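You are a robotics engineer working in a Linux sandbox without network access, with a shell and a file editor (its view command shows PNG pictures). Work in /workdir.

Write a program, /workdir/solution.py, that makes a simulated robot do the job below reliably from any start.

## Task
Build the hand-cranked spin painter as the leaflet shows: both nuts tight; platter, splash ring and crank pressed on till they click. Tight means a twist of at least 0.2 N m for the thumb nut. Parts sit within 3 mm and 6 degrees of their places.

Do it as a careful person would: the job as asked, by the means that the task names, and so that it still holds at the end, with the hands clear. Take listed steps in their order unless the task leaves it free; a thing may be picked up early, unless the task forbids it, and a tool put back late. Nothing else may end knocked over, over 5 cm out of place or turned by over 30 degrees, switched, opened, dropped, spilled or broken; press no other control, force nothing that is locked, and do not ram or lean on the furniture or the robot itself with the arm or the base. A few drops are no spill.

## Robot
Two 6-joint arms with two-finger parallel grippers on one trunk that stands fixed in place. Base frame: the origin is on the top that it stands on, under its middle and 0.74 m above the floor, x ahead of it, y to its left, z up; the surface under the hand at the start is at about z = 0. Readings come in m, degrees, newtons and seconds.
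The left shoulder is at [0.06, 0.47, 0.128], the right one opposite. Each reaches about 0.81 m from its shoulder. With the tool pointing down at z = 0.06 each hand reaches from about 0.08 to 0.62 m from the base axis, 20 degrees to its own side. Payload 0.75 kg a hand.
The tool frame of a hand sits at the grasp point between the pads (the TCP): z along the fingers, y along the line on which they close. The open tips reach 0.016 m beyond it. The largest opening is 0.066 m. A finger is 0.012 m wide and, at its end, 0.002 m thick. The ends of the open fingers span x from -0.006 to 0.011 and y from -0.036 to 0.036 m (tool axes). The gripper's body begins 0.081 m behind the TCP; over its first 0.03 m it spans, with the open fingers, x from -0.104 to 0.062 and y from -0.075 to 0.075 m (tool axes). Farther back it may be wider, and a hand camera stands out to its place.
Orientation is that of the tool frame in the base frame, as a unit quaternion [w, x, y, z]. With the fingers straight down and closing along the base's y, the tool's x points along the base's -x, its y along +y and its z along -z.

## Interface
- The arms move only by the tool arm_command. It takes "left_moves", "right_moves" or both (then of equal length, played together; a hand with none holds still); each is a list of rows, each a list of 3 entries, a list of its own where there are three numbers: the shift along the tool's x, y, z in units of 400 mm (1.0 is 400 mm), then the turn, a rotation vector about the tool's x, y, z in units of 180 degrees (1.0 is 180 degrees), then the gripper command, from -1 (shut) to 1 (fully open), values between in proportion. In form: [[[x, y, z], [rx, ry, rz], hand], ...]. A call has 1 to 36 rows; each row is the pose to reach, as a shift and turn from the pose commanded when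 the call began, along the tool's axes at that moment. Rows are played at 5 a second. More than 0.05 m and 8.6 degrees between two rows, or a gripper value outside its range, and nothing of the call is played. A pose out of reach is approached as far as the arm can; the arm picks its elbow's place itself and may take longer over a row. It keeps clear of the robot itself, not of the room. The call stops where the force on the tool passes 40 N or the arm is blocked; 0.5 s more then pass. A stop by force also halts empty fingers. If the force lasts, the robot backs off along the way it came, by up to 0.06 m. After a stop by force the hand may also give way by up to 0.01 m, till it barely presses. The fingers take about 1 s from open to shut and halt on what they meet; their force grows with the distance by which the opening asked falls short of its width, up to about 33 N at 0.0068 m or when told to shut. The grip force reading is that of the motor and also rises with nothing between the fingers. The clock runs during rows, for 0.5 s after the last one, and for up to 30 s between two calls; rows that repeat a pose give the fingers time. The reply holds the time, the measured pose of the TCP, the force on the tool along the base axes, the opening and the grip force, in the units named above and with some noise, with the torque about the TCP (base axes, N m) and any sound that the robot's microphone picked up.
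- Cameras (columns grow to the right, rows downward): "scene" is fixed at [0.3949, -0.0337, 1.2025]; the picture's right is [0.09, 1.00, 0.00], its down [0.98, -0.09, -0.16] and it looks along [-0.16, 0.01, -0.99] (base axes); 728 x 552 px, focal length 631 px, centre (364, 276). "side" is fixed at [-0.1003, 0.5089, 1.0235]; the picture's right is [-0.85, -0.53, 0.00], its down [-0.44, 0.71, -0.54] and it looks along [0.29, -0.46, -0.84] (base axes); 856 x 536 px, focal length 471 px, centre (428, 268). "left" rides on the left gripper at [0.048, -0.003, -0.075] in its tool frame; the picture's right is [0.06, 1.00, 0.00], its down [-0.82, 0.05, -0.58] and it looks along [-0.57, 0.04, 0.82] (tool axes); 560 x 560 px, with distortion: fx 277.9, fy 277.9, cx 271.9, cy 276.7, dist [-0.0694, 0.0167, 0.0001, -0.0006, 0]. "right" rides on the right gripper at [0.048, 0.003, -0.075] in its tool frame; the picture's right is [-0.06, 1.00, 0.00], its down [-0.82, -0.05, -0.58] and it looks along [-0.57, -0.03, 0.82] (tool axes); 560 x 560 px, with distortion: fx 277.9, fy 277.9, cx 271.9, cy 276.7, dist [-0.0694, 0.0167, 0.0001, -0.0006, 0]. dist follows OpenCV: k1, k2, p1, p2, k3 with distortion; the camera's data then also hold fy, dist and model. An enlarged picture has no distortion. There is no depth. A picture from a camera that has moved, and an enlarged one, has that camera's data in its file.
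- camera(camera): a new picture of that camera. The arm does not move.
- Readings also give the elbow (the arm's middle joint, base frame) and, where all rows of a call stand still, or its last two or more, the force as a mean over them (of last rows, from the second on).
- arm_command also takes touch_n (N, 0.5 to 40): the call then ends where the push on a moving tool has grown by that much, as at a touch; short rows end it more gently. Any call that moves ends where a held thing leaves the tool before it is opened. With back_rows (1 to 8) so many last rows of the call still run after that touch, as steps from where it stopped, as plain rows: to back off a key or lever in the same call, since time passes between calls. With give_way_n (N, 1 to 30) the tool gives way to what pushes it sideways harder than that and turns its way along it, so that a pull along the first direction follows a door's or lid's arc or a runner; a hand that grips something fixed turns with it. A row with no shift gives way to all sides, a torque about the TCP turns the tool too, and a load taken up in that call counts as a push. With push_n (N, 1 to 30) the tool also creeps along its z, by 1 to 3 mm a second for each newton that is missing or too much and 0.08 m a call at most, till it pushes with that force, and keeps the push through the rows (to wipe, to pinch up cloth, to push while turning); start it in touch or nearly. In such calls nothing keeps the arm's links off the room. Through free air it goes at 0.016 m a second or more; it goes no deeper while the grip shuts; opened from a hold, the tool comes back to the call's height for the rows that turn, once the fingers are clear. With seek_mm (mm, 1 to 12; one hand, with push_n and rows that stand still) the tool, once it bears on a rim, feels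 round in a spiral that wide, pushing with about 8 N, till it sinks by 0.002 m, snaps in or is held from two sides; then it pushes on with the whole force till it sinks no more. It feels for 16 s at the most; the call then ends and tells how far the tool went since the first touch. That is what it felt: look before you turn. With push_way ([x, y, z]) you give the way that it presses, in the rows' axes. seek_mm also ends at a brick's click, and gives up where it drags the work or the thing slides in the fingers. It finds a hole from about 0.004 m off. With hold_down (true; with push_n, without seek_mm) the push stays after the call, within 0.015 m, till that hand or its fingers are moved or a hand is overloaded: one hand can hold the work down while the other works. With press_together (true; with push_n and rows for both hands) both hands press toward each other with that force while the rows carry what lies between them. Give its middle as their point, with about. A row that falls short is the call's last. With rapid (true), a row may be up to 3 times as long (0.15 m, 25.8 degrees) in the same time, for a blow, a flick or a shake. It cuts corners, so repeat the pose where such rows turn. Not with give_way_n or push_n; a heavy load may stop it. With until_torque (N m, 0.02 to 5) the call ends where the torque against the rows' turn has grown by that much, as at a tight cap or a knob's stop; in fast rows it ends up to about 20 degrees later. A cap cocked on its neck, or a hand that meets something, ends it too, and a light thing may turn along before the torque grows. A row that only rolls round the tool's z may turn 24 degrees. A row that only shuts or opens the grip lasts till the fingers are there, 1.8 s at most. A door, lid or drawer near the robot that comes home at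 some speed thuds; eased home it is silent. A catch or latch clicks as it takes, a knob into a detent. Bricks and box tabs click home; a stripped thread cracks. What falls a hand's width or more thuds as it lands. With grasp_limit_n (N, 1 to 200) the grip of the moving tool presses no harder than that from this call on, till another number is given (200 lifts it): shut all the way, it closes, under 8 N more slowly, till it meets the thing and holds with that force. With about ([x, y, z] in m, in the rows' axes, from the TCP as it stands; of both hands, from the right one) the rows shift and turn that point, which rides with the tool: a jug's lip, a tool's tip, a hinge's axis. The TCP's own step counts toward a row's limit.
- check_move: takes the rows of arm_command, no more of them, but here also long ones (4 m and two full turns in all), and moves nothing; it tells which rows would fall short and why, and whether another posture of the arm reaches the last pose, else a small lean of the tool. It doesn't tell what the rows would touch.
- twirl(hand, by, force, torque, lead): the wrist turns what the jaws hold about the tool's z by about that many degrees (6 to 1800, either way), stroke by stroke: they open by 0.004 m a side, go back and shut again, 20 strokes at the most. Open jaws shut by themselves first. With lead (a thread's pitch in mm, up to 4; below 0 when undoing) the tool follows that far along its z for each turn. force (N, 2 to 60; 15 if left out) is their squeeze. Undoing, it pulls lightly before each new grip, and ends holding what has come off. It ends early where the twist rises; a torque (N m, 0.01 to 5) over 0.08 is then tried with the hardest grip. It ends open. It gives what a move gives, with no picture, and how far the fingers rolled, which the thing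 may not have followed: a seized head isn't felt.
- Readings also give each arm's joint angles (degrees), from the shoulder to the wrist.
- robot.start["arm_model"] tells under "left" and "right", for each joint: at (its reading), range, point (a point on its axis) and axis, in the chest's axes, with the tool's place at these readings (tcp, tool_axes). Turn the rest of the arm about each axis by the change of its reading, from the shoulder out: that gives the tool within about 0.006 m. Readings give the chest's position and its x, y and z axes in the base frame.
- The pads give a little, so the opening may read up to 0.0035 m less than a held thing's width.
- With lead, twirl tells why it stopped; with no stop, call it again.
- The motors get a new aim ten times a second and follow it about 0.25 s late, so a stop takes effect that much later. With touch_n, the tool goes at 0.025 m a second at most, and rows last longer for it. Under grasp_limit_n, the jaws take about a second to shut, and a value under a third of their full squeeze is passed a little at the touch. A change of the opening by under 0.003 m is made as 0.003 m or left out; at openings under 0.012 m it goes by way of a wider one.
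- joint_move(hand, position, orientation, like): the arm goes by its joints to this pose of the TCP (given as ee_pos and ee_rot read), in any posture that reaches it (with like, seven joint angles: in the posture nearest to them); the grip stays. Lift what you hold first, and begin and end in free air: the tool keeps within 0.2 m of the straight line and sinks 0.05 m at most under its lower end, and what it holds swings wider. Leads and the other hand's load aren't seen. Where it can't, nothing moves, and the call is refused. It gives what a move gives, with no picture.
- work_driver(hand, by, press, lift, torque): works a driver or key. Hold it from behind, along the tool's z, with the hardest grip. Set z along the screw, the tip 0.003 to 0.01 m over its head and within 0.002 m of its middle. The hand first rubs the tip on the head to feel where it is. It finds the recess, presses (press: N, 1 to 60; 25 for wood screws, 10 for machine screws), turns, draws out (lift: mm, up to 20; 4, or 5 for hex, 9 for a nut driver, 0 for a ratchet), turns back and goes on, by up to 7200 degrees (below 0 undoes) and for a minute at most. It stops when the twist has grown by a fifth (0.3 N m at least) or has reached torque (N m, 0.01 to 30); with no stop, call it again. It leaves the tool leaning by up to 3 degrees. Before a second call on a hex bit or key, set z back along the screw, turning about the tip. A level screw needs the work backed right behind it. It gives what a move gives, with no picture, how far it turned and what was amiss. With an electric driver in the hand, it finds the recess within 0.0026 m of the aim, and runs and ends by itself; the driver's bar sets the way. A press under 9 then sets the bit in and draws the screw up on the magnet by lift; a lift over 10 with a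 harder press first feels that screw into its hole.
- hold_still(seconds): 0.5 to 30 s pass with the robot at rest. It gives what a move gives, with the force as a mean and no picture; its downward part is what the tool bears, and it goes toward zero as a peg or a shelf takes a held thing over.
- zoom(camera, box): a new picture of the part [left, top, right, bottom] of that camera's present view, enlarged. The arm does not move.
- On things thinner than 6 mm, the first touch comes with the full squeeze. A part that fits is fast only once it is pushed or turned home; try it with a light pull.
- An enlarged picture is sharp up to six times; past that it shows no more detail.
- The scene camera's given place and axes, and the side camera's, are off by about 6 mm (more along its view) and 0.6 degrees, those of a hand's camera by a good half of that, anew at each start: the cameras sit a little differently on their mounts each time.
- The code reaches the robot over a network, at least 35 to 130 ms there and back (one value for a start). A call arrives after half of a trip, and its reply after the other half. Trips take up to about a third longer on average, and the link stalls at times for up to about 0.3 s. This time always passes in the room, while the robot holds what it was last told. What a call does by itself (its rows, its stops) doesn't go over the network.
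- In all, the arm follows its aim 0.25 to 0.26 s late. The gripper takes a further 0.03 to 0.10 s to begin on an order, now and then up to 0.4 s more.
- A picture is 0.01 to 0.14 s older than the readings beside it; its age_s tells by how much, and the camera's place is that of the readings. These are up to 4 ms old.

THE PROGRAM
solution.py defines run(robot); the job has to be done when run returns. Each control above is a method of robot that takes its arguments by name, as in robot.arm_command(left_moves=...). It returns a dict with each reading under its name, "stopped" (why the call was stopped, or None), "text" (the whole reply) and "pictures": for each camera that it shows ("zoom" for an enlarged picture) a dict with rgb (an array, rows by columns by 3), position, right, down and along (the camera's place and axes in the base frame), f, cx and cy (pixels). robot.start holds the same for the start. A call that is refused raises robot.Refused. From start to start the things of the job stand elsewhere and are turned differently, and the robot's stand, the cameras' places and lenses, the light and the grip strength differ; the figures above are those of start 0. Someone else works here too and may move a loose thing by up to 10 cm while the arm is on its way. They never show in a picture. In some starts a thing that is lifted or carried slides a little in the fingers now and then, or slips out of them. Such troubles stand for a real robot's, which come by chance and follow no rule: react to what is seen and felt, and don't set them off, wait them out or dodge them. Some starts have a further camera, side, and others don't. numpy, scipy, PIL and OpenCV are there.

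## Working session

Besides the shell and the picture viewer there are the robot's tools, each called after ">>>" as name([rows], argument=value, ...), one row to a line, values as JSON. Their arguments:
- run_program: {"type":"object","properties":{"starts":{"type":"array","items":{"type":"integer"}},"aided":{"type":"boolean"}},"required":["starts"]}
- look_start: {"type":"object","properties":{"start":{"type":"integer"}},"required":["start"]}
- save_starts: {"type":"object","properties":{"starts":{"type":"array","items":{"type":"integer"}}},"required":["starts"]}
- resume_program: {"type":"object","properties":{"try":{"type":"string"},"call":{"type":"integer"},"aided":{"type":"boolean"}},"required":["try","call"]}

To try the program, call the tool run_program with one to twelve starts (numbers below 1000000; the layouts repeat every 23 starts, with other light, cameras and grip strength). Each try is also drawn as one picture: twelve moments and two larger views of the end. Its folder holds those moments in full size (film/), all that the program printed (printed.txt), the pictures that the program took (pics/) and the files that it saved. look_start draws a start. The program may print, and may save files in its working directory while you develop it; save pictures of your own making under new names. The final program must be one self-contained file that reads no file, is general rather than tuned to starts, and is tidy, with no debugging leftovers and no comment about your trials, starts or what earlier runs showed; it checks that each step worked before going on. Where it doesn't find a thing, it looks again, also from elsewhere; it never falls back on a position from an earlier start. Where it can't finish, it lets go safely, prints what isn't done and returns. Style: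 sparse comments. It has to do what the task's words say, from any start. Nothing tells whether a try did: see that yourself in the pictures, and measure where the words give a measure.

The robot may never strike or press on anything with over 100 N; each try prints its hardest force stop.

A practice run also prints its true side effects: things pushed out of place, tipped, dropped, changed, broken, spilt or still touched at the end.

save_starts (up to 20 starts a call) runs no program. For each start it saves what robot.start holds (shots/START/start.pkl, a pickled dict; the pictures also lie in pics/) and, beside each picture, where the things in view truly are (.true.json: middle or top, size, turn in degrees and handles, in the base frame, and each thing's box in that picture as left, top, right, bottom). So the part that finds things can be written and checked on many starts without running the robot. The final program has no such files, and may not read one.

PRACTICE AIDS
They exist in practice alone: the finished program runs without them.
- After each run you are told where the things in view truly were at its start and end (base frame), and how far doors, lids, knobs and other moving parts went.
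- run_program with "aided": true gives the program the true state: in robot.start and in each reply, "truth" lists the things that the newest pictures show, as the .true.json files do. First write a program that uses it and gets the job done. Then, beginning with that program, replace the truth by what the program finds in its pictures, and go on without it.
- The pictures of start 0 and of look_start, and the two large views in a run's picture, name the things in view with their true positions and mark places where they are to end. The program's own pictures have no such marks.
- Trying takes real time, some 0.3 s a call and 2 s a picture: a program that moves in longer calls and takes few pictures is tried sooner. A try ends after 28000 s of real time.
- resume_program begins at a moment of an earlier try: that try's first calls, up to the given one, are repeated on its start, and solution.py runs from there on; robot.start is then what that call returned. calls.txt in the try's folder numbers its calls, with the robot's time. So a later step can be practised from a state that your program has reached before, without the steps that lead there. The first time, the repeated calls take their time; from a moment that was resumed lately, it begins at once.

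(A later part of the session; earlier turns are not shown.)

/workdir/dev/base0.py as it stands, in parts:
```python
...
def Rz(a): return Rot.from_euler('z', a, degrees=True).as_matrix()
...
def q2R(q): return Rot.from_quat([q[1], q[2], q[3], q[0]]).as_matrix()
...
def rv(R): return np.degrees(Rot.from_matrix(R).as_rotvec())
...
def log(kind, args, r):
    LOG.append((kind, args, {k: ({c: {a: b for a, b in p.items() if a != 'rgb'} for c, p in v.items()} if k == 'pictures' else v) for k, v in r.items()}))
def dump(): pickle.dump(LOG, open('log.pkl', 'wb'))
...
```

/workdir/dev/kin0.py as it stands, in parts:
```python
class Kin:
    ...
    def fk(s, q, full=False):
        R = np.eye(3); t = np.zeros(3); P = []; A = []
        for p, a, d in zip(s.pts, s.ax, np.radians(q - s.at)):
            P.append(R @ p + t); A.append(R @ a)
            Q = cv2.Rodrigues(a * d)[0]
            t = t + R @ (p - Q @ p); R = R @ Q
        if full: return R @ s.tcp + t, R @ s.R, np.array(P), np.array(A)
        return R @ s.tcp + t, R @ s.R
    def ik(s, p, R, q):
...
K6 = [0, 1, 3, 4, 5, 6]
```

>>> run_program(starts=[0,23])

```text
start 0: the program ran to its end; ended at 64 s after 67 calls; force stops 0; side effects: none; picture: runs/005_start0/film.png
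truly, at the start (base frame, m): spinner base middle [0.251, 0.03, 0.038], turned -91.0 degrees; axle collar middle [0.311, -0.302, 0.004], turned -151.0 degrees; axle collar middle [0.07, -0.038, 0.004], turned 64.0 degrees; axle collar middle [0.166, -0.306, 0.004], turned 166.0 degrees; large gear middle [0.402, -0.424, 0.026], turned -46.0 degrees; medium gear middle [0.0, -0.155, 0.013], turned 2.0 degrees; small gear middle [0.18, -0.247, 0.03], turned 178.0 degrees; bridge plate middle [0.36, 0.02, 0.02], turned -90.0 degrees; long spacer middle [0.109, -0.153, 0.018], turned 59.0 degrees; washer middle [0.425, -0.066, 0.014], turned -85.0 degrees; long spacer middle [0.285, -0.439, 0.018], turned 59.0 degrees; washer middle [0.43, -0.118, 0.014], turned -85.0 degrees; splash tub middle [0.283, 0.274, 0.028], turned -90.0 degrees; small blank canvas middle [0.057, 0.279, 0.009], turned -160.0 degrees; thumb nut middle [0.426, -0.181, 0.007], turned 162.0 degrees; thumb nut middle [0.438, 0.118, 0.007], turned 62.0 degrees
truly, at the end (base frame, m): spinner base middle [0.251, 0.03, 0.038], turned -91.0 degrees; axle collar middle [0.311, -0.302, 0.004], turned -151.0 degrees; axle collar middle [0.07, -0.038, 0.004], turned 64.0 degrees; axle collar middle [0.166, -0.306, 0.004], turned 166.0 degrees; large gear middle [0.374, -0.481, 0.026], turned -44.0 degrees; medium gear middle [0.0, -0.155, 0.013], turned 2.0 degrees; small gear middle [0.18, -0.247, 0.03], turned 178.0 degrees; bridge plate middle [0.36, 0.02, 0.02], turned -90.0 degrees; long spacer middle [0.109, -0.153, 0.018], turned 59.0 degrees; washer middle [0.425, -0.066, 0.014], turned -85.0 degrees; long spacer middle [0.285, -0.439, 0.018], turned 59.0 degrees; washer middle [0.43, -0.118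, 0.014], turned -85.0 degrees; splash tub middle [0.283, 0.274, 0.028], turned -90.0 degrees; small blank canvas middle [0.057, 0.279, 0.009], turned -160.0 degrees; thumb nut middle [0.426, -0.181, 0.007], turned 162.0 degrees; thumb nut middle [0.438, 0.118, 0.007], turned 62.0 degrees
1] w 0.0661 q [78.8 37.4  0.  56.5  0.  87.4 19.2]  []
 t=40.6 cmd [160.  50. 120.] err [  1.   -2.  -18.1] rot [-2.11  0.33 -0.03] F [ 1.5  7.6 -0.1] w 0.0661 q [ 82.5  22.8   0.   85.8 -11.9  50.9  28.1]  []
 t=43.5 cmd [250.   0. 130.] err [-1.6 -2.7 -9.5] rot [-1.26  0.46  0.46] F [-3.3 -7.5 -1.2] w 0.0661 q [68.  32.1  0.  63.7  0.1 85.5 67.5]  []
 t=46.1 cmd [250.   0. 130.] err [ 0.9 -2.7 -9.9] rot [-1.45  0.58 -0.62] F [-3.2 -7.8 -1.1] w 0.0661 q [ 67.   47.9   0.   37.1   2.1 111.5   8.1]  []
 t=48.8 cmd [ 250. -200.  220.] err [-1.8  3.2 -8. ] rot [-1.03  0.92  0.46] F [2.7 3.1 2.5] w 0.0661 q [55.3 -4.2  0.  98.   0.2 87.6 54.8]  []
 t=50.5 cmd [ 250. -200.  110.] err [-2.4  2.1 -1.2] rot [-0.34  0.34  0.34] F [1.7 0.3 3. ] w 0.0661 q [ 55.3  -0.4   0.  114.    0.2  66.9  54.8]  []
 t=51.7 cmd [ 254. -200.  110.] err [-3.7  0.  -3.6] rot [-0.57  0.57  0.  ] F [-1.  -0.9  0.8] w 0.0661 q [ 54.8  -0.1   0.  114.1   0.2  66.9  54.6]  []
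 t=53.0 cmd [ 258. -200.  110.] err [-5.  -1.7 -5.9] rot [-1.03  0.92  0.  ] F [-3.3 -2.9 -0.8] w 0.0661 q [ 54.2   0.4   0.  114.    0.2  66.9  54.1]  []
 t=54.2 cmd [ 252. -200.  110.] err [ 0.3 -1.  -6.1] rot [-1.03  0.8  -0.11] F [2.7 3.1 0.4] w 0.0661 q [ 54.3   0.4   0.  114.    0.2  66.9  54.3]  []
 t=55.5 cmd [ 246. -200.  110.] err [ 0.7 -0.3 -6.7] rot [-1.15  0.92  0.  ] F [3.3 3.1 1. ] w 0.0661 q [ 55.2   0.1   0.  114.5   0.2  66.8  55.1]  []
 t=56.8 cmd [ 246. -194.  110.] err [-1.7 -4.7 -6.6] rot [-1.15  0.92 -0.11] F [-1.7 -3.3 -0.8] w 0.0661 q [ 55.7   0.1   0.  114.5   0.2  66.8  55.7]  []
 t=58.0 cmd [ 246. -188.  110.] err [-1.9 -5.1 -6.4] rot [-1.03  0.8  -0.11] F [-2.  -3.4  0.1] w 0.0661 q [ 56.3   0.8   0.  113.6   0.2  67.   56.2]  []
 t=59.3 cmd [ 246. -194.  110.] err [-1.9  0.9 -6.4] rot [-1.03  0.8  -0.11] F [2.5 3.7 0.1] w 0.0661 q [ 56.3   0.8   0.  113.6   0.2  67.   56.2]  []
 t=60.6 cmd [ 246. -200.  110.] err [-1.8  0.5 -6.4] rot [-1.15  0.92  0.  ] F [2.4 4.4 0.4] w 0.0661 q [ 55.6   0.    0.  114.6   0.2  66.9  55.6]  []
 t=61.8 cmd [ 246. -200.  100.] err [-1.6  0.5 -1.9] rot [-0.46  0.46  0.  ] F [0.8 1.4 0.8] w 0.0661 q [ 55.6   0.    0.  115.8   0.2  64.9  55.6]  []
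 t=63.1 cmd [ 246. -200.  110.] err [ -4.5  -3.9 -10.8] rot [-1.83  1.26 -0.11] F [-0.4 -0.4 -3.4] w 0.0661 q [ 55.6  -0.1   0.  115.6   0.2  66.7  55.5]  []
 t=64.3 cmd [ 246. -200.  120.] err [ -4.2  -3.6 -11.6] rot [-1.72  1.26 -0.11] F [ 0.8 -0.4 -2.9] w 0.0661 q [ 55.6  -0.8   0.  114.5   0.2  68.5  55.5]  []

start 23: the program ran to its end; ended at 63 s after 67 calls; force stops 0; side effects: none; picture: runs/005_start23/film.png
truly, at the start (base frame, m): spinner base middle [0.251, 0.03, 0.038], turned -91.0 degrees; axle collar middle [0.311, -0.302, 0.004], turned -151.0 degrees; axle collar middle [0.07, -0.038, 0.004], turned 64.0 degrees; axle collar middle [0.166, -0.306, 0.004], turned 166.0 degrees; large gear middle [0.402, -0.424, 0.026], turned -46.0 degrees; medium gear middle [0.0, -0.155, 0.013], turned 2.0 degrees; small gear middle [0.18, -0.247, 0.03], turned 178.0 degrees; bridge plate middle [0.36, 0.02, 0.02], turned -90.0 degrees; long spacer middle [0.109, -0.153, 0.018], turned 59.0 degrees; washer middle [0.425, -0.066, 0.014], turned -85.0 degrees; long spacer middle [0.285, -0.439, 0.018], turned 59.0 degrees; washer middle [0.43, -0.118, 0.014], turned -85.0 degrees; splash tub middle [0.283, 0.274, 0.028], turned -90.0 degrees; small blank canvas middle [0.057, 0.279, 0.009], turned -160.0 degrees; thumb nut middle [0.426, -0.181, 0.007], turned 162.0 degrees; thumb nut middle [0.438, 0.118, 0.007], turned 62.0 degrees
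truly, at the end (base frame, m): spinner base middle [0.251, 0.03, 0.038], turned -91.0 degrees; axle collar middle [0.311, -0.302, 0.004], turned -151.0 degrees; axle collar middle [0.07, -0.038, 0.004], turned 64.0 degrees; axle collar middle [0.166, -0.306, 0.004], turned 166.0 degrees; large gear middle [0.402, -0.424, 0.026], turned -46.0 degrees; medium gear middle [0.0, -0.155, 0.013], turned 2.0 degrees; small gear middle [0.18, -0.247, 0.03], turned 178.0 degrees; bridge plate middle [0.36, 0.02, 0.02], turned -90.0 degrees; long spacer middle [0.109, -0.153, 0.018], turned 59.0 degrees; washer middle [0.425, -0.066, 0.014], turned -85.0 degrees; long spacer middle [0.285, -0.439, 0.018], turned 59.0 degrees; washer middle [0.43, -0.118, 0.014], turned -85.0 degrees; splash tub middle [0.283, 0.274, 0.028], turned -90.0 degrees; small blank canvas middle [0.057, 0.279, 0.009], turned -160.0 degrees; thumb nut middle [0.426, -0.181, 0.007], turned 162.0 degrees; thumb nut middle [0.438, 0.118, 0.007], turned 62.0 degrees
q [78.9 37.8  0.  55.9 -0.1 87.6 19.3]  []
 t=39.8 cmd [160.  50. 120.] err [  0.8  -2.  -17.7] rot [-2.11  0.33 -0.03] F [ 0.4  7.6 -1.5] w 0.0659 q [ 82.5  22.8   0.   85.7 -11.9  51.   28.1]  []
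 t=42.6 cmd [250.   0. 130.] err [-1.3 -3.8 -9.3] rot [-1.38  0.34  0.46] F [-4.3 -7.5 -1.2] w 0.0659 q [68.1 32.   0.  63.9 -0.2 85.5 67.5]  []
 t=45.2 cmd [250.   0. 130.] err [-0.5 -2.4 -9.5] rot [-1.25  0.69 -0.65] F [ -4.4 -10.4  -1.2] w 0.0659 q [ 67.1  47.5   0.   37.7   2.3 111.1   8.2]  []
 t=47.8 cmd [ 250. -200.  220.] err [-0.7  2.1 -7.3] rot [-1.15  0.69  0.34] F [2.7 3.6 2.5] w 0.0659 q [55.2 -4.4  0.  98.   0.  87.6 54.8]  []
 t=49.5 cmd [ 250. -200.  110.] err [-2.1  0.  -0.4] rot [-0.46  0.23  0.46] F [-0.7 -0.3  2.9] w 0.0659 q [ 55.2  -0.8   0.  114.3   0.   67.   54.8]  []
 t=50.7 cmd [ 254. -200.  110.] err [-3.4 -1.9 -3.6] rot [-0.8   0.46 -0.11] F [-1.9 -1.   0.8] w 0.0659 q [ 54.6  -0.3   0.  114.3   0.   66.9  54.7]  []
 t=51.9 cmd [ 258. -200.  110.] err [-4.5 -3.9 -5.8] rot [-1.15  0.69 -0.23] F [-3.4 -4.1 -0.5] w 0.0659 q [ 54.    0.2   0.  114.2  -0.1  66.9  54.1]  []
 t=53.1 cmd [ 252. -200.  110.] err [-0.1 -2.5 -5.8] rot [-1.15  0.69 -0.23] F [ 1.4  2.  -0.5] w 0.0659 q [ 54.3   0.2   0.  114.2  -0.1  66.9  54.5]  []
 t=54.3 cmd [ 246. -200.  110.] err [ 0.9 -1.5 -6.7] rot [-1.15  0.69 -0.11] F [3.  2.8 0.1] w 0.0659 q [ 55.2   0.    0.  114.7  -0.1  66.8  55.2]  []
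 t=55.5 cmd [ 246. -194.  110.] err [-1.9 -5.6 -6.5] rot [-1.15  0.69 -0.23] F [-1.8 -2.9 -1.2] w 0.0659 q [ 55.8   0.    0.  114.6  -0.1  66.8  55.9]  []
 t=56.8 cmd [ 246. -188.  110.] err [-2.  -5.1 -6.4] rot [-1.15  0.57 -0.11] F [-2.7 -3.7 -0.8] w 0.0659 q [ 56.4   0.8   0.  113.6  -0.1  66.9  56.5]  []
 t=58.0 cmd [ 246. -194.  110.] err [-2.5  0.1 -7.3] rot [-1.15  0.69 -0.11] F [1.6 3.5 0.1] w 0.0659 q [ 56.4   0.8   0.  113.8  -0.1  66.8  56.5]  []
 t=59.2 cmd [ 246. -200.  110.] err [-1.8  0.7 -6.5] rot [-1.15  0.69 -0.11] F [ 2.4  5.7 -0.6] w 0.0659 q [ 55.8  -0.1   0.  114.7  -0.1  66.7  56. ]  []
 t=60.4 cmd [ 246. -200.  100.] err [-2.1  0.2 -1.8] rot [-0.57  0.34 -0.11] F [1.  2.3 1.4] w 0.0659 q [ 55.8  -0.1   0.  115.9  -0.1  64.9  55.9]  []
 t=61.6 cmd [ 246. -200.  110.] err [ -4.6  -3.8 -11.1] rot [-1.83  1.15 -0.11] F [-0.2  0.6 -1.8] w 0.0659 q [ 55.8  -0.1   0.  115.7  -0.1  66.6  55.9]  []
 t=62.8 cmd [ 246. -200.  120.] err [ -4.2  -4.  -11.7] rot [-1.95  1.15 -0.11] F [-0.4 -0.4 -2.7] w 0.0659 q [ 55.7  -0.8   0.  114.5  -0.1  68.5  55.8]  []
```

```bash
cd /workdir; ls runs
```

```text
002_start0
003_start0
004_start0
005_start0
005_start23
```

```bash
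cd /workdir; cat > dev/an.py <<'EOF'
import sys, json, glob, pickle, numpy as np, cv2
sys.path.insert(0, '/workdir/dev')
from PIL import Image
exec(open('/workdir/dev/base0.py').read()); exec(open('/workdir/dev/kin0.py').read())
class Cam:
    def __init__(s, d, rgb=None):
        s.C = np.array(d['position'], float); M = np.array([d['right'], d['down'], d['along']], float).T
        u, _, vt = np.linalg.svd(M); s.R = u @ vt
        s.f, s.cx, s.cy = d['f'], d['cx'], d['cy']; s.dist = np.array(d.get('dist', np.zeros(5)), float); s.rgb = rgb
        s.K = np.array([[s.f, 0, s.cx], [0, s.f, s.cy], [0, 0, 1]])
    def proj(s, X, R=None, C=None):
        R = s.R if R is None else R; C = s.C if C is None else C
        Y = (X - C) @ R; z = np.maximum(Y[..., 2], 1e-3); x = Y[..., 0] / z; y = Y[..., 1] / z
        k1, k2, p1, p2, _ = s.dist; r = np.minimum(x * x + y * y, 4); g = 1 + k1 * r + k2 * r * r
        return np.stack([s.f * (x * g + 2 * p1 * x * y + p2 * (r + 2 * x * x)) + s.cx, s.f * (y * g + p1 * (r + 2 * y * y) + 2 * p2 * x * y) + s.cy], -1)
    def norm(s, uv):
        return cv2.undistortPointsIter(np.array(uv, float).reshape(-1, 1, 2), s.K, s.dist, None, None, (3, 20, 1e-9)).reshape(-1, 2)
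    def back(s, uv, z=0):
        d = np.c_[s.norm(uv), np.ones(len(uv))] @ s.R.T
        return s.C + d * ((z - s.C[2]) / d[:, 2])[:, None]
def load(f):
    return Cam(json.load(open(f[:-4] + '.json')), np.array(Image.open(f).convert('RGB')))
def ortho(c, x0, x1, y0, y1, res, z=0):
    X, Y = np.meshgrid(np.arange(x0, x1, res), np.arange(y0, y1, res), indexing='ij')
    uv = c.proj(np.stack([X, Y, X * 0 + z], -1)).astype(np.float32)
    im = cv2.remap(c.rgb, uv[..., 0], uv[..., 1], cv2.INTER_CUBIC)
    ok = (uv[..., 0] > 2) & (uv[..., 1] > 2) & (uv[..., 0] < c.rgb.shape[1] - 3) & (uv[..., 1] < c.rgb.shape[0] - 3)
    return im, ok
EOF
cat > dev/ba.py <<'EOF'
from an import *
from scipy.optimize import least_squares
from scipy.sparse import lil_matrix
run = sys.argv[1]
L = pickle.load(open(run + '/log.pkl', 'rb'))
fs = sorted(glob.glob(run + '/pics/*.png'))[4:]
cams = [load(f) for f in fs]
x0, x1, y0, y1, res = -0.1, 0.7, -0.6, 0.5, 0.0005
sift = cv2.SIFT_create(contrastThreshold=0.015)
F = []
for c, f in zip(cams, fs):
    im, ok = ortho(c, x0, x1, y0, y1, res)
    if 'zoom' not in f:
        X, Y = np.meshgrid(np.arange(x0, x1, res), np.arange(y0, y1, res), indexing='ij')
        ok &= np.hypot(X - c.C[0], Y - c.C[1]) < 1.5 * c.C[2]
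    imf = cv2.GaussianBlur(im, (0, 0), 1.2).astype(np.float32) + 8
    ok &= imf.max(2) > 75
    lg = np.log(imf); ch = np.stack([lg[..., 0] - lg[..., 1], lg[..., 1] - lg[..., 2]], -1)
    med = np.median(ch[ok], 0); g = np.clip(np.linalg.norm((ch - med) * [1.5, 1], axis=2) * 250, 0, 255).astype(np.uint8)
    ok = cv2.erode(ok.astype(np.uint8), np.ones((15, 15)))
    kp, de = sift.detectAndCompute(g, ok)
    P = np.array([[x0 + k.pt[1] * res, y0 + k.pt[0] * res, 0] for k in kp])
    F.append((P, de, c.proj(P)))
M = []
bf = cv2.BFMatcher()
for i in range(len(cams)):
    for j in range(i):
        if 'zoom' in fs[i]: continue
        m = [a for a, b in bf.knnMatch(F[i][1], F[j][1], k=2) if a.distance < 0.75 * b.distance]
        m = [a for a in m if np.linalg.norm(F[i][0][a.queryIdx] - F[j][0][a.trainIdx]) < 0.05]
        if len(m) < 12: continue
        a = np.array([k.queryIdx for k in m]); b = np.array([k.trainIdx for k in m])
        H, inl = cv2.findHomography(F[i][0][a, :2] * 1000, F[j][0][b, :2] * 1000, cv2.RANSAC, 0.8)
        inl = inl.ravel() > 0
        if inl.sum() >= 12: M.append((i, j, cams[i].norm(F[i][2][a[inl]]), cams[j].norm(F[j][2][b[inl]])))
idx = [0 if 'zoom' in f else k - 5 for k, f in enumerate(fs)]
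print([sum(len(m[2]) for m in M if k in m[:2]) for k in range(len(cams))])
n = max(idx) + 1
def pose(x, k):
    d = x[6 * idx[k]:6 * idx[k] + 6]; return cv2.Rodrigues(d[3:])[0] @ cams[k].R, cams[k].C + d[:3]
def bk(R, C, nn):
    d = np.c_[nn, np.ones(len(nn))] @ R.T; return (C + d * (-C[2] / d[:, 2])[:, None])[:, :2]
def resid(x):
    Ps = [pose(x, k) for k in range(len(cams))]
    r = [((bk(*Ps[i], a) - bk(*Ps[j], b)) / 0.0003).ravel() for i, j, a, b in M]
    return np.concatenate(r + [x[:3] / 0.0001, x[5:6] / 0.0001, x[6:] / 0.1])
nr = len(resid(np.zeros(6 * n))); S = lil_matrix((nr, 6 * n), dtype=int); o = 0
for i, j, a, b in M:
    for k in (i, j): S[o:o + a.size, 6 * idx[k]:6 * idx[k] + 6] = 1
    o += a.size
S[o:o + 4, :6] = 1
for k in range(6, 6 * n): S[o + k - 2, k] = 1
from scipy.optimize._numdiff import approx_derivative, group_columns
x = np.zeros(6 * n); gr = group_columns(S)
for it in range(15):
    r = resid(x); J = approx_derivative(resid, x, method='2-point', sparsity=(S, gr))
    w = np.ones(nr); w[:o] = 1 / (1 + (r[:o] / max(1.5, 50 / 2 ** it)) ** 2)
    JW = J.multiply(w[:, None]).tocsr(); x -= np.linalg.solve((JW.T @ J).toarray(), JW.T @ r)
print('med res', np.median(np.abs(r[:o])) * 0.3, 'scene', x[:3] * 1000, np.degrees(x[3:6]))
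moves = [l for l in L if l[0] == 'go']
out = []
for k in range(6, len(cams)):
    d = x[6 * idx[k]:6 * idx[k] + 6]; r = moves[k - 6][2]
    tcp = np.array(r['right_ee_pos']); R, C = pose(x, k)
    tt = C + R @ cams[k].R.T @ (tcp - cams[k].C)
    print(k - 6, 'q', np.array(r['right_joint angles'])[K6], 'dC', (d[:3] * 1000).round(1), 'dR', np.degrees(d[3:]).round(2), 'dTCP', ((tt - tcp) * 1000).round(1))
    out.append((r, cams[k].R, cams[k].C, R, C))
pickle.dump(out, open(run + '/ba.pkl', 'wb'))
EOF
cd dev; time python3 ba.py ../runs/005_start0;  python3 ba.py ../runs/005_start23
```

```text
[1042, 127, 1376, 0, 776, 85, 1096, 837, 1043, 1129, 1001, 1088, 1524, 484, 365, 667, 423, 131, 106, 103, 52, 51, 1440, 2222, 2207, 2082, 2075, 2417, 2246, 2128, 2123, 2286, 2100, 2137, 2267]
med res 0.08945212941444125 scene [-0.0002  0.0001 -0.0958] [-0.2252 -0.089  -0.    ]
0 q [ 35.1  -9.  116.4   0.   73.9  35. ] dC [ 6.5 -3.5  0.4] dR [2.78 0.35 0.57] dTCP [6.  0.7 0. ]
1 q [ 35.1  -4.5 125.    0.   59.9  35. ] dC [ 7.  -3.2  0.3] dR [ 2.53  0.24 -0.  ] dTCP [6.6 0.1 0. ]
2 q [ 35.1  -9.  117.4   0.   73.7  35. ] dC [ 6.3 -3.4  0.7] dR [2.81 0.39 0.51] dTCP [5.8 0.7 0.3]
3 q [ 35.1  -7.7 120.4   0.   67.9 -24.6] dC [ 7.  -4.  -1.7] dR [2.8  0.71 0.27] dTCP [ 5.9 -0.2 -0. ]
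4 q [ 35.2  -7.7 120.6   0.   67.8 -84.5] dC [ 7.5 -4.1 -2.6] dR [2.53 0.99 0.31] dTCP [ 6.  -0.9 -0.3]
5 q [ 35.2  -7.7 120.7   0.2  67.7  74.6] dC [ 6.8 -2.6  1.5] dR [2.38 0.2  0.31] dTCP [6.7 0.7 0.1]
6 q [ 34.    5.4 108.3   1.5  87.6   4. ] dC [ 7.  -4.1 -0.8] dR [3.28 0.8  0.01] dTCP [ 5.8  0.9 -0.5]
7 q [ 40.4  -5.8 120.4  -3.1  52.2  11.7] dC [ 6.6 -4.1 -0.5] dR [2.2  0.43 0.24] dTCP [ 6.  -1.5  0.3]
8 q [ 22.6   5.4 105.5  -0.2  70.3  42.2] dC [ 7.2 -4.2  0.8] dR [ 2.7  -0.31  0.39] dTCP [ 7.8 -0.3  0.2]
9 q [ 71.1  -4.  116.9   0.1  68.4  70.8] dC [ 5.1 -3.5  1. ] dR [1.71 1.45 0.33] dTCP [ 3.2 -1.  -0.3]
10 q [ 71.5  -3.8 116.7  -0.2  68.3 -17.9] dC [ 6.7 -3.8 -1.3] dR [1.63 2.31 0.38] dTCP [ 3.3 -1.6 -0.1]
11 q [76.4 16.6 90.4  0.  74.3 46.3] dC [ 6.7 -4.3  0.6] dR [1.57 2.06 0.52] dTCP [ 3.7 -1.8 -0.3]
12 q [78.8 37.4 56.5  0.  87.4 19.2] dC [ 7.9 -5.2 -0.2] dR [1.51 2.22 1.13] dTCP [ 4.1 -2.7 -0.1]
13 q [ 82.5  22.8  85.8 -11.9  50.9  28.1] dC [ 7.7 -5.5 -0.7] dR [0.95 1.56 0.62] dTCP [ 5.6 -4.2 -0.7]
14 q [68.  32.1 63.7  0.1 85.5 67.5] dC [ 6.2 -5.   1.8] dR [1.8  1.36 1.07] dTCP [ 4.5 -1.7  0.6]
15 q [ 67.   47.9  37.1   2.1 111.5   8.1] dC [ 8.9 -7.1 -0.9] dR [2.42 2.38 1.31] dTCP [ 4.8 -3.2 -0.6]
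16 q [55.3 -4.2 98.   0.2 87.6 54.8] dC [ 5.6 -4.1  1.3] dR [2.39 1.26 1.17] dTCP [4.  0.1 0.2]
17 q [ 55.3  -0.4 114.    0.2  66.9  54.8] dC [ 6.2 -3.5  1.1] dR [2.22 1.06 0.28] dTCP [ 4.8 -0.3  0.2]
18 q [ 54.8  -0.1 114.1   0.2  66.9  54.6] dC [ 6.1 -3.6  1. ] dR [2.24 1.05 0.27] dTCP [ 4.7 -0.4  0. ]
19 q [ 54.2   0.4 114.    0.2  66.9  54.1] dC [ 6.3 -3.7  1. ] dR [2.25 1.03 0.25] dTCP [ 5.  -0.5  0.1]
20 q [ 54.3   0.4 114.    0.2  66.9  54.3] dC [ 6.4 -3.5  1.1] dR [2.25 1.03 0.22] dTCP [ 5.  -0.4  0.2]
21 q [ 55.2   0.1 114.5   0.2  66.8  55.1] dC [ 6.1 -3.5  1.1] dR [2.23 1.05 0.25] dTCP [ 4.7 -0.4  0.2]
22 q [ 55.7   0.1 114.5   0.2  66.8  55.7] dC [ 6.4 -3.4  1.1] dR [2.22 1.08 0.26] dTCP [ 5.  -0.3  0.1]
23 q [ 56.3   0.8 113.6   0.2  67.   56.2] dC [ 6.3 -3.5  0.9] dR [2.19 1.09 0.25] dTCP [ 4.8 -0.4 -0.1]
24 q [ 56.3   0.8 113.6   0.2  67.   56.2] dC [ 6.3 -3.4  1.1] dR [2.2  1.09 0.26] dTCP [ 4.8 -0.3  0.1]
25 q [ 55.6   0.  114.6   0.2  66.9  55.6] dC [ 6.1 -3.6  1. ] dR [2.23 1.07 0.25] dTCP [ 4.7 -0.4  0. ]
26 q [ 55.6   0.  115.8   0.2  64.9  55.6] dC [ 6.2 -3.5  1. ] dR [2.21 1.05 0.19] dTCP [ 4.9 -0.4  0.1]
27 q [ 55.6  -0.1 115.6   0.2  66.7  55.5] dC [ 6.1 -3.6  1.3] dR [2.25 1.12 0.22] dTCP [ 4.6 -0.4  0.3]
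28 q [ 55.6  -0.8 114.5   0.2  68.5  55.5] dC [ 6.3 -3.4  1. ] dR [2.27 1.12 0.28] dTCP [ 4.8 -0.2 -0. ]
[0, 1159, 89, 960, 0, 0, 1169, 887, 1309, 1055, 1048, 1139, 1667, 464, 307, 633, 471, 180, 104, 96, 91, 73, 1393, 2405, 2203, 2069, 2351, 2310, 2525, 2304, 2303, 2318, 2387, 2270, 2431]
med res 0.07884459906812302 scene [ 0.      0.0002 -0.0908] [-0.0811 -0.6991  0.    ]
0 q [ 35.   -9.  116.4   0.   73.9  35. ] dC [-2.4 -6.2  4.1] dR [2.35 0.93 0.31] dTCP [-3.6 -2.8  3.2]
1 q [ 35.   -4.3 125.    0.   59.8  35. ] dC [-2.4 -6.3  3.4] dR [ 2.14  0.76 -0.22] dTCP [-3.4 -3.6  2.7]
2 q [ 35.1  -9.  117.4   0.   73.7  35.1] dC [-2.4 -6.   4. ] dR [2.36 0.92 0.26] dTCP [-3.6 -2.6  3.2]
3 q [ 35.3  -7.9 120.3  -0.2  68.  -24.3] dC [ 2.5 -4.7  1.7] dR [ 2.09  0.55 -0.01] dTCP [ 1.8 -2.   3. ]
4 q [ 35.3  -7.8 120.6  -0.1  67.7 -84.1] dC [3.3 0.7 1. ] dR [2.37 0.36 0.08] dTCP [2.8 3.7 3. ]
5 q [ 35.3  -7.8 120.7   0.1  67.8  75.1] dC [-5.8 -4.3  4.9] dR [2.46 0.88 0.07] dTCP [-6.9 -1.   3. ]
6 q [ 34.    5.2 108.5   1.5  87.4   4.2] dC [ 1.2 -5.7  2.2] dR [ 2.74  1.   -0.04] dTCP [-0.3 -1.6  2.3]
7 q [ 40.5  -6.1 120.8  -3.3  51.8  11.9] dC [-0.3 -7.1  2.6] dR [ 1.74  0.65 -0.06] dTCP [-0.9 -5.3  2.9]
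8 q [ 22.6   5.4 105.8   0.1  70.2  41.9] dC [-3.  -6.8  3.9] dR [2.51 0.37 0.14] dTCP [-3.4 -3.3  2.9]
9 q [ 71.3  -3.8 116.8   0.1  68.3  71.1] dC [-4.1 -5.5  4.6] dR [1.32 2.02 0.1 ] dTCP [-6.8 -3.7  2.9]
10 q [ 71.4  -3.8 116.7   0.1  68.3 -18.6] dC [ 2.7 -1.3  1.8] dR [1.19 1.88 0.15] dTCP [0.2 0.2 2.8]
11 q [76.4 17.  89.7  0.1 74.7 46.4] dC [ 1.3 -5.2  4.2] dR [0.91 2.53 0.38] dTCP [-2.2 -3.8  2.8]
12 q [78.9 37.8 55.9 -0.1 87.6 19.3] dC [ 4.3 -4.8  2.5] dR [0.99 2.31 0.91] dTCP [ 0.6 -3.1  2.2]
13 q [ 82.5  22.8  85.7 -11.9  51.   28.1] dC [ 3.3 -5.8  1.7] dR [0.42 1.62 0.3 ] dTCP [ 1.5 -5.2  1.1]
14 q [68.1 32.  63.9 -0.2 85.5 67.5] dC [-10.3  -4.3   6.1] dR [ 0.85 -0.3   0.77] dTCP [-9.8 -2.6  6.3]
15 q [ 67.1  47.5  37.7   2.3 111.1   8.2] dC [ 5.  -5.3  2.2] dR [1.76 2.26 1.17] dTCP [ 1.2 -2.4  2.3]
16 q [55.2 -4.4 98.   0.  87.6 54.8] dC [-3.6 -6.6  4.9] dR [1.99 1.77 0.95] dTCP [-5.9 -3.2  3.4]
17 q [ 55.2  -0.8 114.3   0.   67.   54.8] dC [-3.1 -6.3  4.2] dR [1.89 1.54 0.08] dTCP [-5.1 -3.7  2.9]
18 q [ 54.6  -0.3 114.3   0.   66.9  54.7] dC [-3.2 -6.3  4.3] dR [1.91 1.54 0.05] dTCP [-5.3 -3.7  2.9]
19 q [ 54.    0.2 114.2  -0.1  66.9  54.1] dC [-3.1 -6.3  4.4] dR [1.93 1.51 0.02] dTCP [-5.1 -3.7  3. ]
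20 q [ 54.3   0.2 114.2  -0.1  66.9  54.5] dC [-3.1 -6.2  4.4] dR [1.89 1.54 0.02] dTCP [-5.1 -3.6  3. ]
21 q [ 55.2   0.  114.7  -0.1  66.8  55.2] dC [-3.1 -6.2  4.4] dR [1.9  1.58 0.03] dTCP [-5.2 -3.6  3. ]
22 q [ 55.8   0.  114.6  -0.1  66.8  55.9] dC [-3.1 -6.   4.2] dR [1.85 1.58 0.01] dTCP [-5.2 -3.5  2.9]
23 q [ 56.4   0.8 113.6  -0.1  66.9  56.5] dC [-3.1 -6.1  4.1] dR [1.84 1.61 0.04] dTCP [-5.3 -3.6  2.7]
24 q [ 56.4   0.8 113.8  -0.1  66.8  56.5] dC [-3.3 -6.1  4.3] dR [1.85 1.6  0.03] dTCP [-5.4 -3.6  2.9]
25 q [ 55.8  -0.1 114.7  -0.1  66.7  56. ] dC [-3.2 -6.1  4.1] dR [1.86 1.61 0.02] dTCP [-5.3 -3.6  2.7]
26 q [ 55.8  -0.1 115.9  -0.1  64.9  55.9] dC [-3.3 -6.   4.2] dR [ 1.84  1.58 -0.02] dTCP [-5.4 -3.6  2.9]
27 q [ 55.8  -0.1 115.7  -0.1  66.6  55.9] dC [-3.  -5.9  4.5] dR [ 1.85  1.6  -0.02] dTCP [-5.1 -3.5  3.1]
28 q [ 55.7  -0.8 114.5  -0.1  68.5  55.8] dC [-3.1 -6.   4.4] dR [1.9  1.63 0.05] dTCP [-5.2 -3.5  3. ]
real	1m24.087s
user	1m22.505s
sys	0m15.684s
```

```bash
cd /workdir/dev; cat > fitk.py <<'EOF'
from an import *
from scipy.optimize import least_squares
for run in sys.argv[1:]:
    D = pickle.load(open(run + '/ba.pkl', 'rb')); S = pickle.load(open(run + '/start.pkl', 'rb')); K = Kin(S, 'right')
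    rows = []
    for i, (r, Rc, Cc, Rt, Ct) in enumerate(D):
        if i in (14,) or i > 18: continue
        p = np.array(r['right_ee_pos']); R = q2R(r['right_ee_rot']); q = K.ik(p, R, np.array(r['right_joint angles'])[K6])
        rows.append((q, p, R, Rc, Cc, Rt, Ct))
    mR = Rot.from_matrix([R.T @ Rc for q, p, R, Rc, Cc, _, _ in rows]).mean().as_matrix(); mC = np.mean([R.T @ (Cc - p) for q, p, R, Rc, Cc, _, _ in rows], 0)
    print(mC, mR)
    def res(x, pr):
        out = []
        for q, p, R, Rc, Cc, Rt, Ct in rows:
            Rr = Rc @ mR.T; q = K.ik(Cc - Rr @ mC, Rr, q)
            t, Q, P, A = K.fk(q, True)
            g = np.array([0, 0, -1.])
            pts = [(P[1] + P[2]) / 2, (P[2] + P[4]) / 2, (P[4] * .6 + t * .4)]; m = [1, 1, 1]
            tau = np.array([sum(mm * np.cross(c - P[j], g) @ A[j] for k, (c, mm) in enumerate(zip(pts, m)) if k >= [0, 0, 1, 2, 2, 2][j]) for j in range(6)])
            dq = x[:6].copy(); dq[1] += x[12] * tau[1]; dq[2] += x[13] * tau[2]; dq[4] += x[14] * tau[4] * 5; dq[3] += x[19] * tau[3] * 5
            t, Q = K.fk(q + dq)
            C = t + Q @ (mC + x[6:9] / 1000); Rm = Q @ cv2.Rodrigues(np.radians(x[9:12]))[0] @ mR
            W = Rz(x[17]); C = (W @ C) * (1 + x[18] / 100) + [x[15] / 1000, x[16] / 1000, 0]; Rm = W @ Rm
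            out.append(np.r_[(C - Ct) * 1000 / 0.3, rv(Rm @ Rt.T) / 0.1])
        return np.r_[np.concatenate(out), x / pr]
    for name, pr in [('offs', [3] * 6 + [3] * 3 + [.4] * 3 + [1e-4] * 3 + [10, 10, .6, 1, 1e-4]), ('comp', [3] * 6 + [3] * 3 + [.4] * 3 + [3] * 3 + [10, 10, .6, 1, 3])]:
        s = least_squares(res, np.zeros(20), args=(np.array(pr),), loss='soft_l1')
        r = s.fun[:-20].reshape(-1, 6) * [.3, .3, .3, .1, .1, .1]
        print(name, 'off', s.x[:6].round(2), 'cam', s.x[6:12].round(2), 'comp', s.x[12:15].round(2), s.x[19].round(2), 'map', s.x[15:19].round(2), 'rms', np.sqrt((r ** 2).mean(0)).round(2))
    print(r.round(2))
EOF
python3 fitk.py ../runs/005_start0 ../runs/005_start23
```

```text
[ 0.0483  0.0031 -0.0752] [[-0.0617 -0.8166 -0.5739]
 [ 0.9981 -0.0514 -0.0342]
 [-0.0016 -0.5749  0.8182]]
offs off [-0.8   0.1  -0.18  2.48 -0.68 -1.98] cam [ 0.82  0.28  0.35 -0.26 -0.32 -0.03] comp [-0.  0.  0.] -0.0 map [ 5.8  -6.38  0.1  -0.17] rms [0.21 0.21 0.18 0.1  0.07 0.03]
comp off [-0.79  0.09 -0.27  2.47 -0.67 -1.96] cam [ 0.8   0.27  0.48 -0.27 -0.32 -0.03] comp [0.   0.21 0.35] -0.8 map [ 5.78 -6.31  0.1  -0.14] rms [0.21 0.21 0.18 0.09 0.07 0.03]
[[-0.04  0.08  0.07 -0.1   0.04 -0.02]
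 [-0.1  -0.06  0.11 -0.06 -0.01  0.03]
 [ 0.12  0.09 -0.23 -0.11  0.   -0.02]
 [-0.08  0.1   0.17 -0.06  0.01  0.05]
 [ 0.17  0.2   0.38 -0.06  0.04  0.02]
 [-0.03 -0.22  0.03 -0.04  0.02  0.  ]
 [-0.26 -0.25 -0.12  0.06 -0.07  0.02]
 [ 0.25 -0.05  0.06 -0.03  0.05  0.06]
 [-0.01  0.06 -0.23 -0.09  0.07  0.  ]
 [ 0.17  0.2   0.44  0.08  0.14 -0.01]
 [-0.67 -0.36 -0.1   0.18 -0.13 -0.06]
 [-0.28 -0.27  0.09  0.17 -0.07  0.04]
 [ 0.08 -0.35 -0.17  0.17  0.14 -0.03]
 [ 0.09  0.14 -0.03  0.06  0.04 -0.04]
 [ 0.13  0.44  0.04  0.    0.11  0.01]
 [ 0.02 -0.04 -0.19 -0.03  0.02 -0.06]
 [-0.05  0.02 -0.07  0.01  0.02 -0.  ]
 [ 0.07  0.16  0.07  0.01  0.    0.  ]]
[ 0.0476  0.0031 -0.0751] [[-0.0604 -0.817  -0.5735]
 [ 0.9982 -0.0499 -0.034 ]
 [-0.0008 -0.5745  0.8185]]
offs off [-0.72  0.11 -0.08  2.51 -0.82 -1.92] cam [ 1.08 -5.18 -3.06  0.14  0.21  0.01] comp [0. 0. 0.] -0.0 map [-2.47 -2.29 -0.11  0.12] rms [0.41 0.23 0.18 0.09 0.09 0.04]
comp off [-0.7  -0.01 -0.06  2.51 -0.77 -1.89] cam [ 1.06 -5.17 -2.69  0.14  0.2   0.01] comp [ 0.1  -0.02  0.21] -1.23 map [-2.32 -2.2  -0.1   0.14] rms [0.39 0.23 0.18 0.08 0.09 0.04]
[[-0.3  -0.04 -0.21 -0.02 -0.04  0.01]
 [-0.01  0.1   0.15 -0.03 -0.01  0.01]
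 [-0.31 -0.23 -0.14 -0.02 -0.03  0.01]
 [-0.05  0.13 -0.04  0.04  0.06  0.12]
 [ 0.29  0.02  0.18 -0.1   0.05  0.  ]
 [ 0.05  0.03  0.09 -0.05  0.01  0.02]
 [ 0.03 -0.46 -0.02  0.01 -0.    0.01]
 [ 0.13  0.22  0.05 -0.1   0.08  0.03]
 [-0.47 -0.01 -0.02 -0.07  0.    0.02]
 [ 0.27 -0.14  0.3   0.09  0.12 -0.02]
 [-0.24 -0.2  -0.07  0.16 -0.08 -0.06]
 [-1.03 -0.65 -0.3   0.24 -0.25 -0.05]
 [-0.18  0.1   0.11  0.03  0.   -0.01]
 [-0.11  0.11  0.31  0.02 -0.03 -0.07]
 [ 0.84  0.02 -0.24  0.    0.17  0.04]
 [ 0.39  0.01 -0.24  0.01  0.03 -0.05]
 [ 0.14  0.25  0.08 -0.03  0.07 -0.01]
 [ 0.3   0.26  0.07 -0.03  0.06 -0.01]]
```

```bash
cd /workdir/dev; cat > stiff.py <<'EOF'
from an import *
rows = []
for run in ['../runs/004_start0', '../runs/005_start0']:
    L = pickle.load(open(run + '/log.pkl', 'rb')); K = Kin(pickle.load(open(run + '/start.pkl', 'rb')), 'right')
    prev = None
    for k, a, r in L:
        if k != 'go' or a[0] != 'right': continue
        p = np.array(r['right_ee_pos']); R = q2R(r['right_ee_rot']); q0 = np.array(r['right_joint angles'])[K6]
        q = K.ik(p, R, q0); qc = K.ik(a[1], a[2], q)
        x, Q, P, A = K.fk(q, True); J = np.vstack([np.cross(A, x - P).T, A.T])
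        tau = J.T @ np.r_[r['right_force'], r['right_ft_torque']]
        rows.append((q, q - qc, tau, x, q - (q if prev is None else prev), P)); prev = q
        if '005' in run and len(rows) < 96 + 18: print(q.round(0), 'mv', rows[-1][4].round(0), 'dq', (q - qc).round(2), 'tau', tau.round(2), 'r %.2f' % np.hypot(*(P[4] - P[1])[:2]), 'fk-read', (q - q0).round(2))
dq = np.array([r[1] for r in rows[:96]]); tau = np.array([r[2] for r in rows[:96]])
for j in range(6):
    c = np.polyfit(dq[:, j], tau[:, j], 1); print(j, 'Nm/deg', c.round(3), 'Nm/rad', c[0] * 57.3, np.corrcoef(dq[:, j], tau[:, j])[0, 1])
print(K.pts, K.ax, K.tcp)
x, Q, P, A = K.fk(np.zeros(6), True); print(x, Q, P, A, sep='\n')
K = Kin(pickle.load(open(run + '/start.pkl', 'rb')), 'left')
x, Q, P, A = K.fk(np.zeros(6), True); print(x, Q, P, A, sep='\n')
EOF
python3 stiff.py
```

```text
[ 35.  -9. 116.   0.  74.  35.] mv [0. 0. 0. 0. 0. 0.] dq [-0.29  1.07  0.02  0.03  0.15 -0.3 ] tau [-0.01 -0.54 -2.15 -0.08 -1.01 -0.09] r 0.30 fk-read [-0.11 -0.02  0.05  0.06 -0.06 -0.06]
[ 35.  -4. 125.  -0.  60.  35.] mv [  0.   5.   9.  -0. -14.   0.] dq [-0.12  0.1  -0.02 -0.17  0.31 -0.03] tau [-0.25 -0.43 -0.64 -0.15 -0.12  0.  ] r 0.29 fk-read [ 0.07  0.04  0.07 -0.14 -0.08  0.2 ]
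[ 35.  -9. 117.  -0.  74.  35.] mv [-0. -5. -8.  0. 14. -0.] dq [-0.14  1.07  1.03 -0.11 -0.06 -0.11] tau [0.09 1.01 1.31 0.04 0.12 0.  ] r 0.30 fk-read [ 0.04 -0.03  0.06 -0.08 -0.06  0.13]
[ 35.  -8. 121.   0.  68. -25.] mv [ -0.   1.   3.   0.  -6. -60.] dq [-0.25  0.48  0.05  0.07  0.15 -0.03] tau [-0.1  -0.44 -1.29 -0.02 -0.48  0.04] r 0.30 fk-read [-0.06  0.05  0.11  0.05 -0.04 -0.17]
[ 35.  -8. 121.   0.  68. -85.] mv [  0.  -0.   0.  -0.  -0. -60.] dq [-0.21  0.42  0.19  0.08  0.05  0.18] tau [-0.06 -0.29 -0.83  0.03 -0.28  0.07] r 0.30 fk-read [-0.1   0.    0.05  0.03 -0.09 -0.03]
[ 35.  -8. 121.   0.  68.  75.] mv [  0.  -0.   0.   0.  -0. 159.] dq [-0.16  0.45  0.27  0.12 -0.08 -0.59] tau [-0.11 -0.11 -0.33 -0.13 -0.19 -0.04] r 0.29 fk-read [-0.07 -0.01  0.06 -0.03 -0.11  0.05]
[ 34.   5. 108.   1.  88.   4.] mv [ -1.  13. -12.   1.  20. -71.] dq [-0.28  0.55  0.75  0.03 -0.04  0.1 ] tau [-0.14  0.04  0.65 -0.11  0.46  0.08] r 0.36 fk-read [ 0.01  0.01  0.02 -0.   -0.09  0.02]
[ 40.  -6. 121.  -3.  52.  12.] mv [  6. -11.  12.  -5. -35.   8.] dq [-0.35  1.19 -0.16  0.42  0.39 -0.78] tau [-0.22 -0.24 -1.64 -0.21 -0.86 -0.08] r 0.30 fk-read [-0.01 -0.03  0.12  0.   -0.12  0.04]
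[ 23.   5. 106.  -0.  70.  42.] mv [-18.  11. -15.   3.  18.  31.] dq [ 0.26  0.38  0.72 -0.3   0.17 -0.05] tau [-0.18  0.54  1.59 -0.18  0.83 -0.05] r 0.37 fk-read [ 0.01 -0.02  0.15 -0.07 -0.03  0.05]
[ 71.  -4. 117.  -0.  68.  71.] mv [49. -9. 11.  0. -2. 29.] dq [-0.38  0.11  0.83 -0.09  0.36 -0.58] tau [-0.16  0.61  2.04 -0.15  0.93 -0.04] r 0.31 fk-read [ 0.08 -0.02  0.02 -0.14  0.03  0.13]
[ 71.  -4. 117.  -0.  68. -18.] mv [  0.   0.  -0.  -0.  -0. -89.] dq [-0.11  0.34  0.7  -0.16  0.19  0.6 ] tau [0.02 0.16 1.   0.08 0.59 0.05] r 0.32 fk-read [-0.05  0.03  0.06  0.03 -0.01  0.03]
[76. 17. 90.  0. 74. 46.] mv [  5.  20. -26.   0.   6.  64.] dq [-0.19  0.04  1.62  0.01 -0.48 -0.32] tau [-0.1   0.74  2.39 -0.1   1.36 -0.08] r 0.43 fk-read [ 0.01 -0.07  0.07  0.04 -0.08 -0.07]
[79. 37. 57.  0. 87. 19.] mv [  2.  21. -34.  -0.  13. -27.] dq [-0.32 -0.09  2.15  0.   -0.85  0.09] tau [0.27 1.2  2.38 0.08 1.57 0.06] r 0.53 fk-read [-0.01 -0.06  0.25  0.02 -0.23 -0.04]
[ 82.  23.  86. -12.  51.  28.] mv [  4. -15.  29. -12. -36.   9.] dq [-0.18  1.82  0.18  0.16  0.1  -0.24] tau [-0.02 -0.06 -2.04 -0.17 -1.33 -0.01] r 0.46 fk-read [-0.05  0.02  0.04 -0.05 -0.07  0.06]
[68. 32. 64. -0. 86. 68.] mv [-14.   9. -22.  12.  35.  39.] dq [ 0.07  0.57  0.86 -0.05 -0.09 -0.38] tau [ 0.21  0.61  2.18 -0.02  1.57 -0.08] r 0.51 fk-read [ 0.06  0.01  0.04 -0.11  0.    0.06]
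[ 67.  48.  37.   2. 111.   8.] mv [ -1.  16. -26.   2.  26. -59.] dq [-0.24  0.81  0.66  0.08  0.07  0.41] tau [-0.06  0.61  1.65 -0.01  1.54  0.06] r 0.56 fk-read [ 0.   -0.09  0.15 -0.01 -0.09 -0.  ]
[55. -4. 98.  0. 88. 55.] mv [-12. -52.  61.  -2. -24.  47.] dq [ 0.48  1.28  0.12  0.16 -0.03  0.01] tau [-0.07 -0.44 -1.59 -0.08 -0.76 -0.08] r 0.34 fk-read [ 0.03 -0.07  0.15 -0.   -0.08  0.02]
0 Nm/deg [ 0.56  -0.012] Nm/rad 32.08445783620772 0.2772402946605424
1 Nm/deg [ 0.57 -0.51] Nm/rad 32.688372868158986 0.49498849963164
2 Nm/deg [ 2.891 -1.367] Nm/rad 165.66157757947707 0.7219697531938606
3 Nm/deg [ 0.043 -0.014] Nm/rad 2.4629616023070886 0.04591097363579692
4 Nm/deg [ 0.435 -0.084] Nm/rad 24.921742823222335 0.1902250050946857
5 Nm/deg [ 0.081 -0.002] Nm/rad 4.647028250755212 0.38585191155974985
[[ 0.0601 -0.4699  0.0803]
 [ 0.0601 -0.4699  0.1283]
 [ 0.1505 -0.3528  0.396 ]
 [ 0.2723 -0.1952  0.4141]
 [ 0.3332 -0.1164  0.4231]
 [ 0.3318 -0.1183  0.3184]] [[ 0.      0.      1.    ]
 [-0.7914  0.6113  0.    ]
 [-0.7914  0.6113  0.    ]
 [ 0.6088  0.7882  0.0901]
 [-0.7913  0.6114 -0.0007]
 [-0.0129 -0.0178 -0.9998]] [ 0.3307 -0.1199  0.2234]
[ 0.1196 -0.4698  0.928 ]
[[ 1.     -0.0008 -0.0008]
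 [ 0.0008  1.     -0.0001]
 [ 0.0008  0.0001  1.    ]]
[[ 0.0601 -0.4699  0.0803]
 [ 0.0601 -0.4699  0.1283]
 [ 0.1197 -0.4699  0.4283]
 [ 0.1196 -0.4699  0.6283]
 [ 0.1196 -0.4699  0.7283]
 [ 0.1197 -0.4699  0.833 ]]
[[ 0.      0.      1.    ]
 [-0.0001  1.      0.    ]
 [-0.0001  1.      0.    ]
 [ 0.      0.      1.    ]
 [-0.0001  1.      0.0001]
 [-0.     -0.0001  1.    ]]
[0.1195 0.4701 0.9281]
[[ 1.      0.0007 -0.0008]
 [-0.0007  1.      0.    ]
 [ 0.0008 -0.      1.    ]]
[[0.0601 0.4701 0.0803]
 [0.0601 0.4701 0.1283]
 [0.1196 0.4701 0.4284]
 [0.1196 0.4701 0.6284]
 [0.1197 0.4701 0.7284]
 [0.1196 0.4701 0.8331]]
[[ 0.      0.     -1.    ]
 [-0.      1.      0.    ]
 [-0.      1.      0.    ]
 [-0.0001 -0.     -1.    ]
 [-0.0001  1.     -0.    ]
 [-0.0001 -0.     -1.    ]]
```

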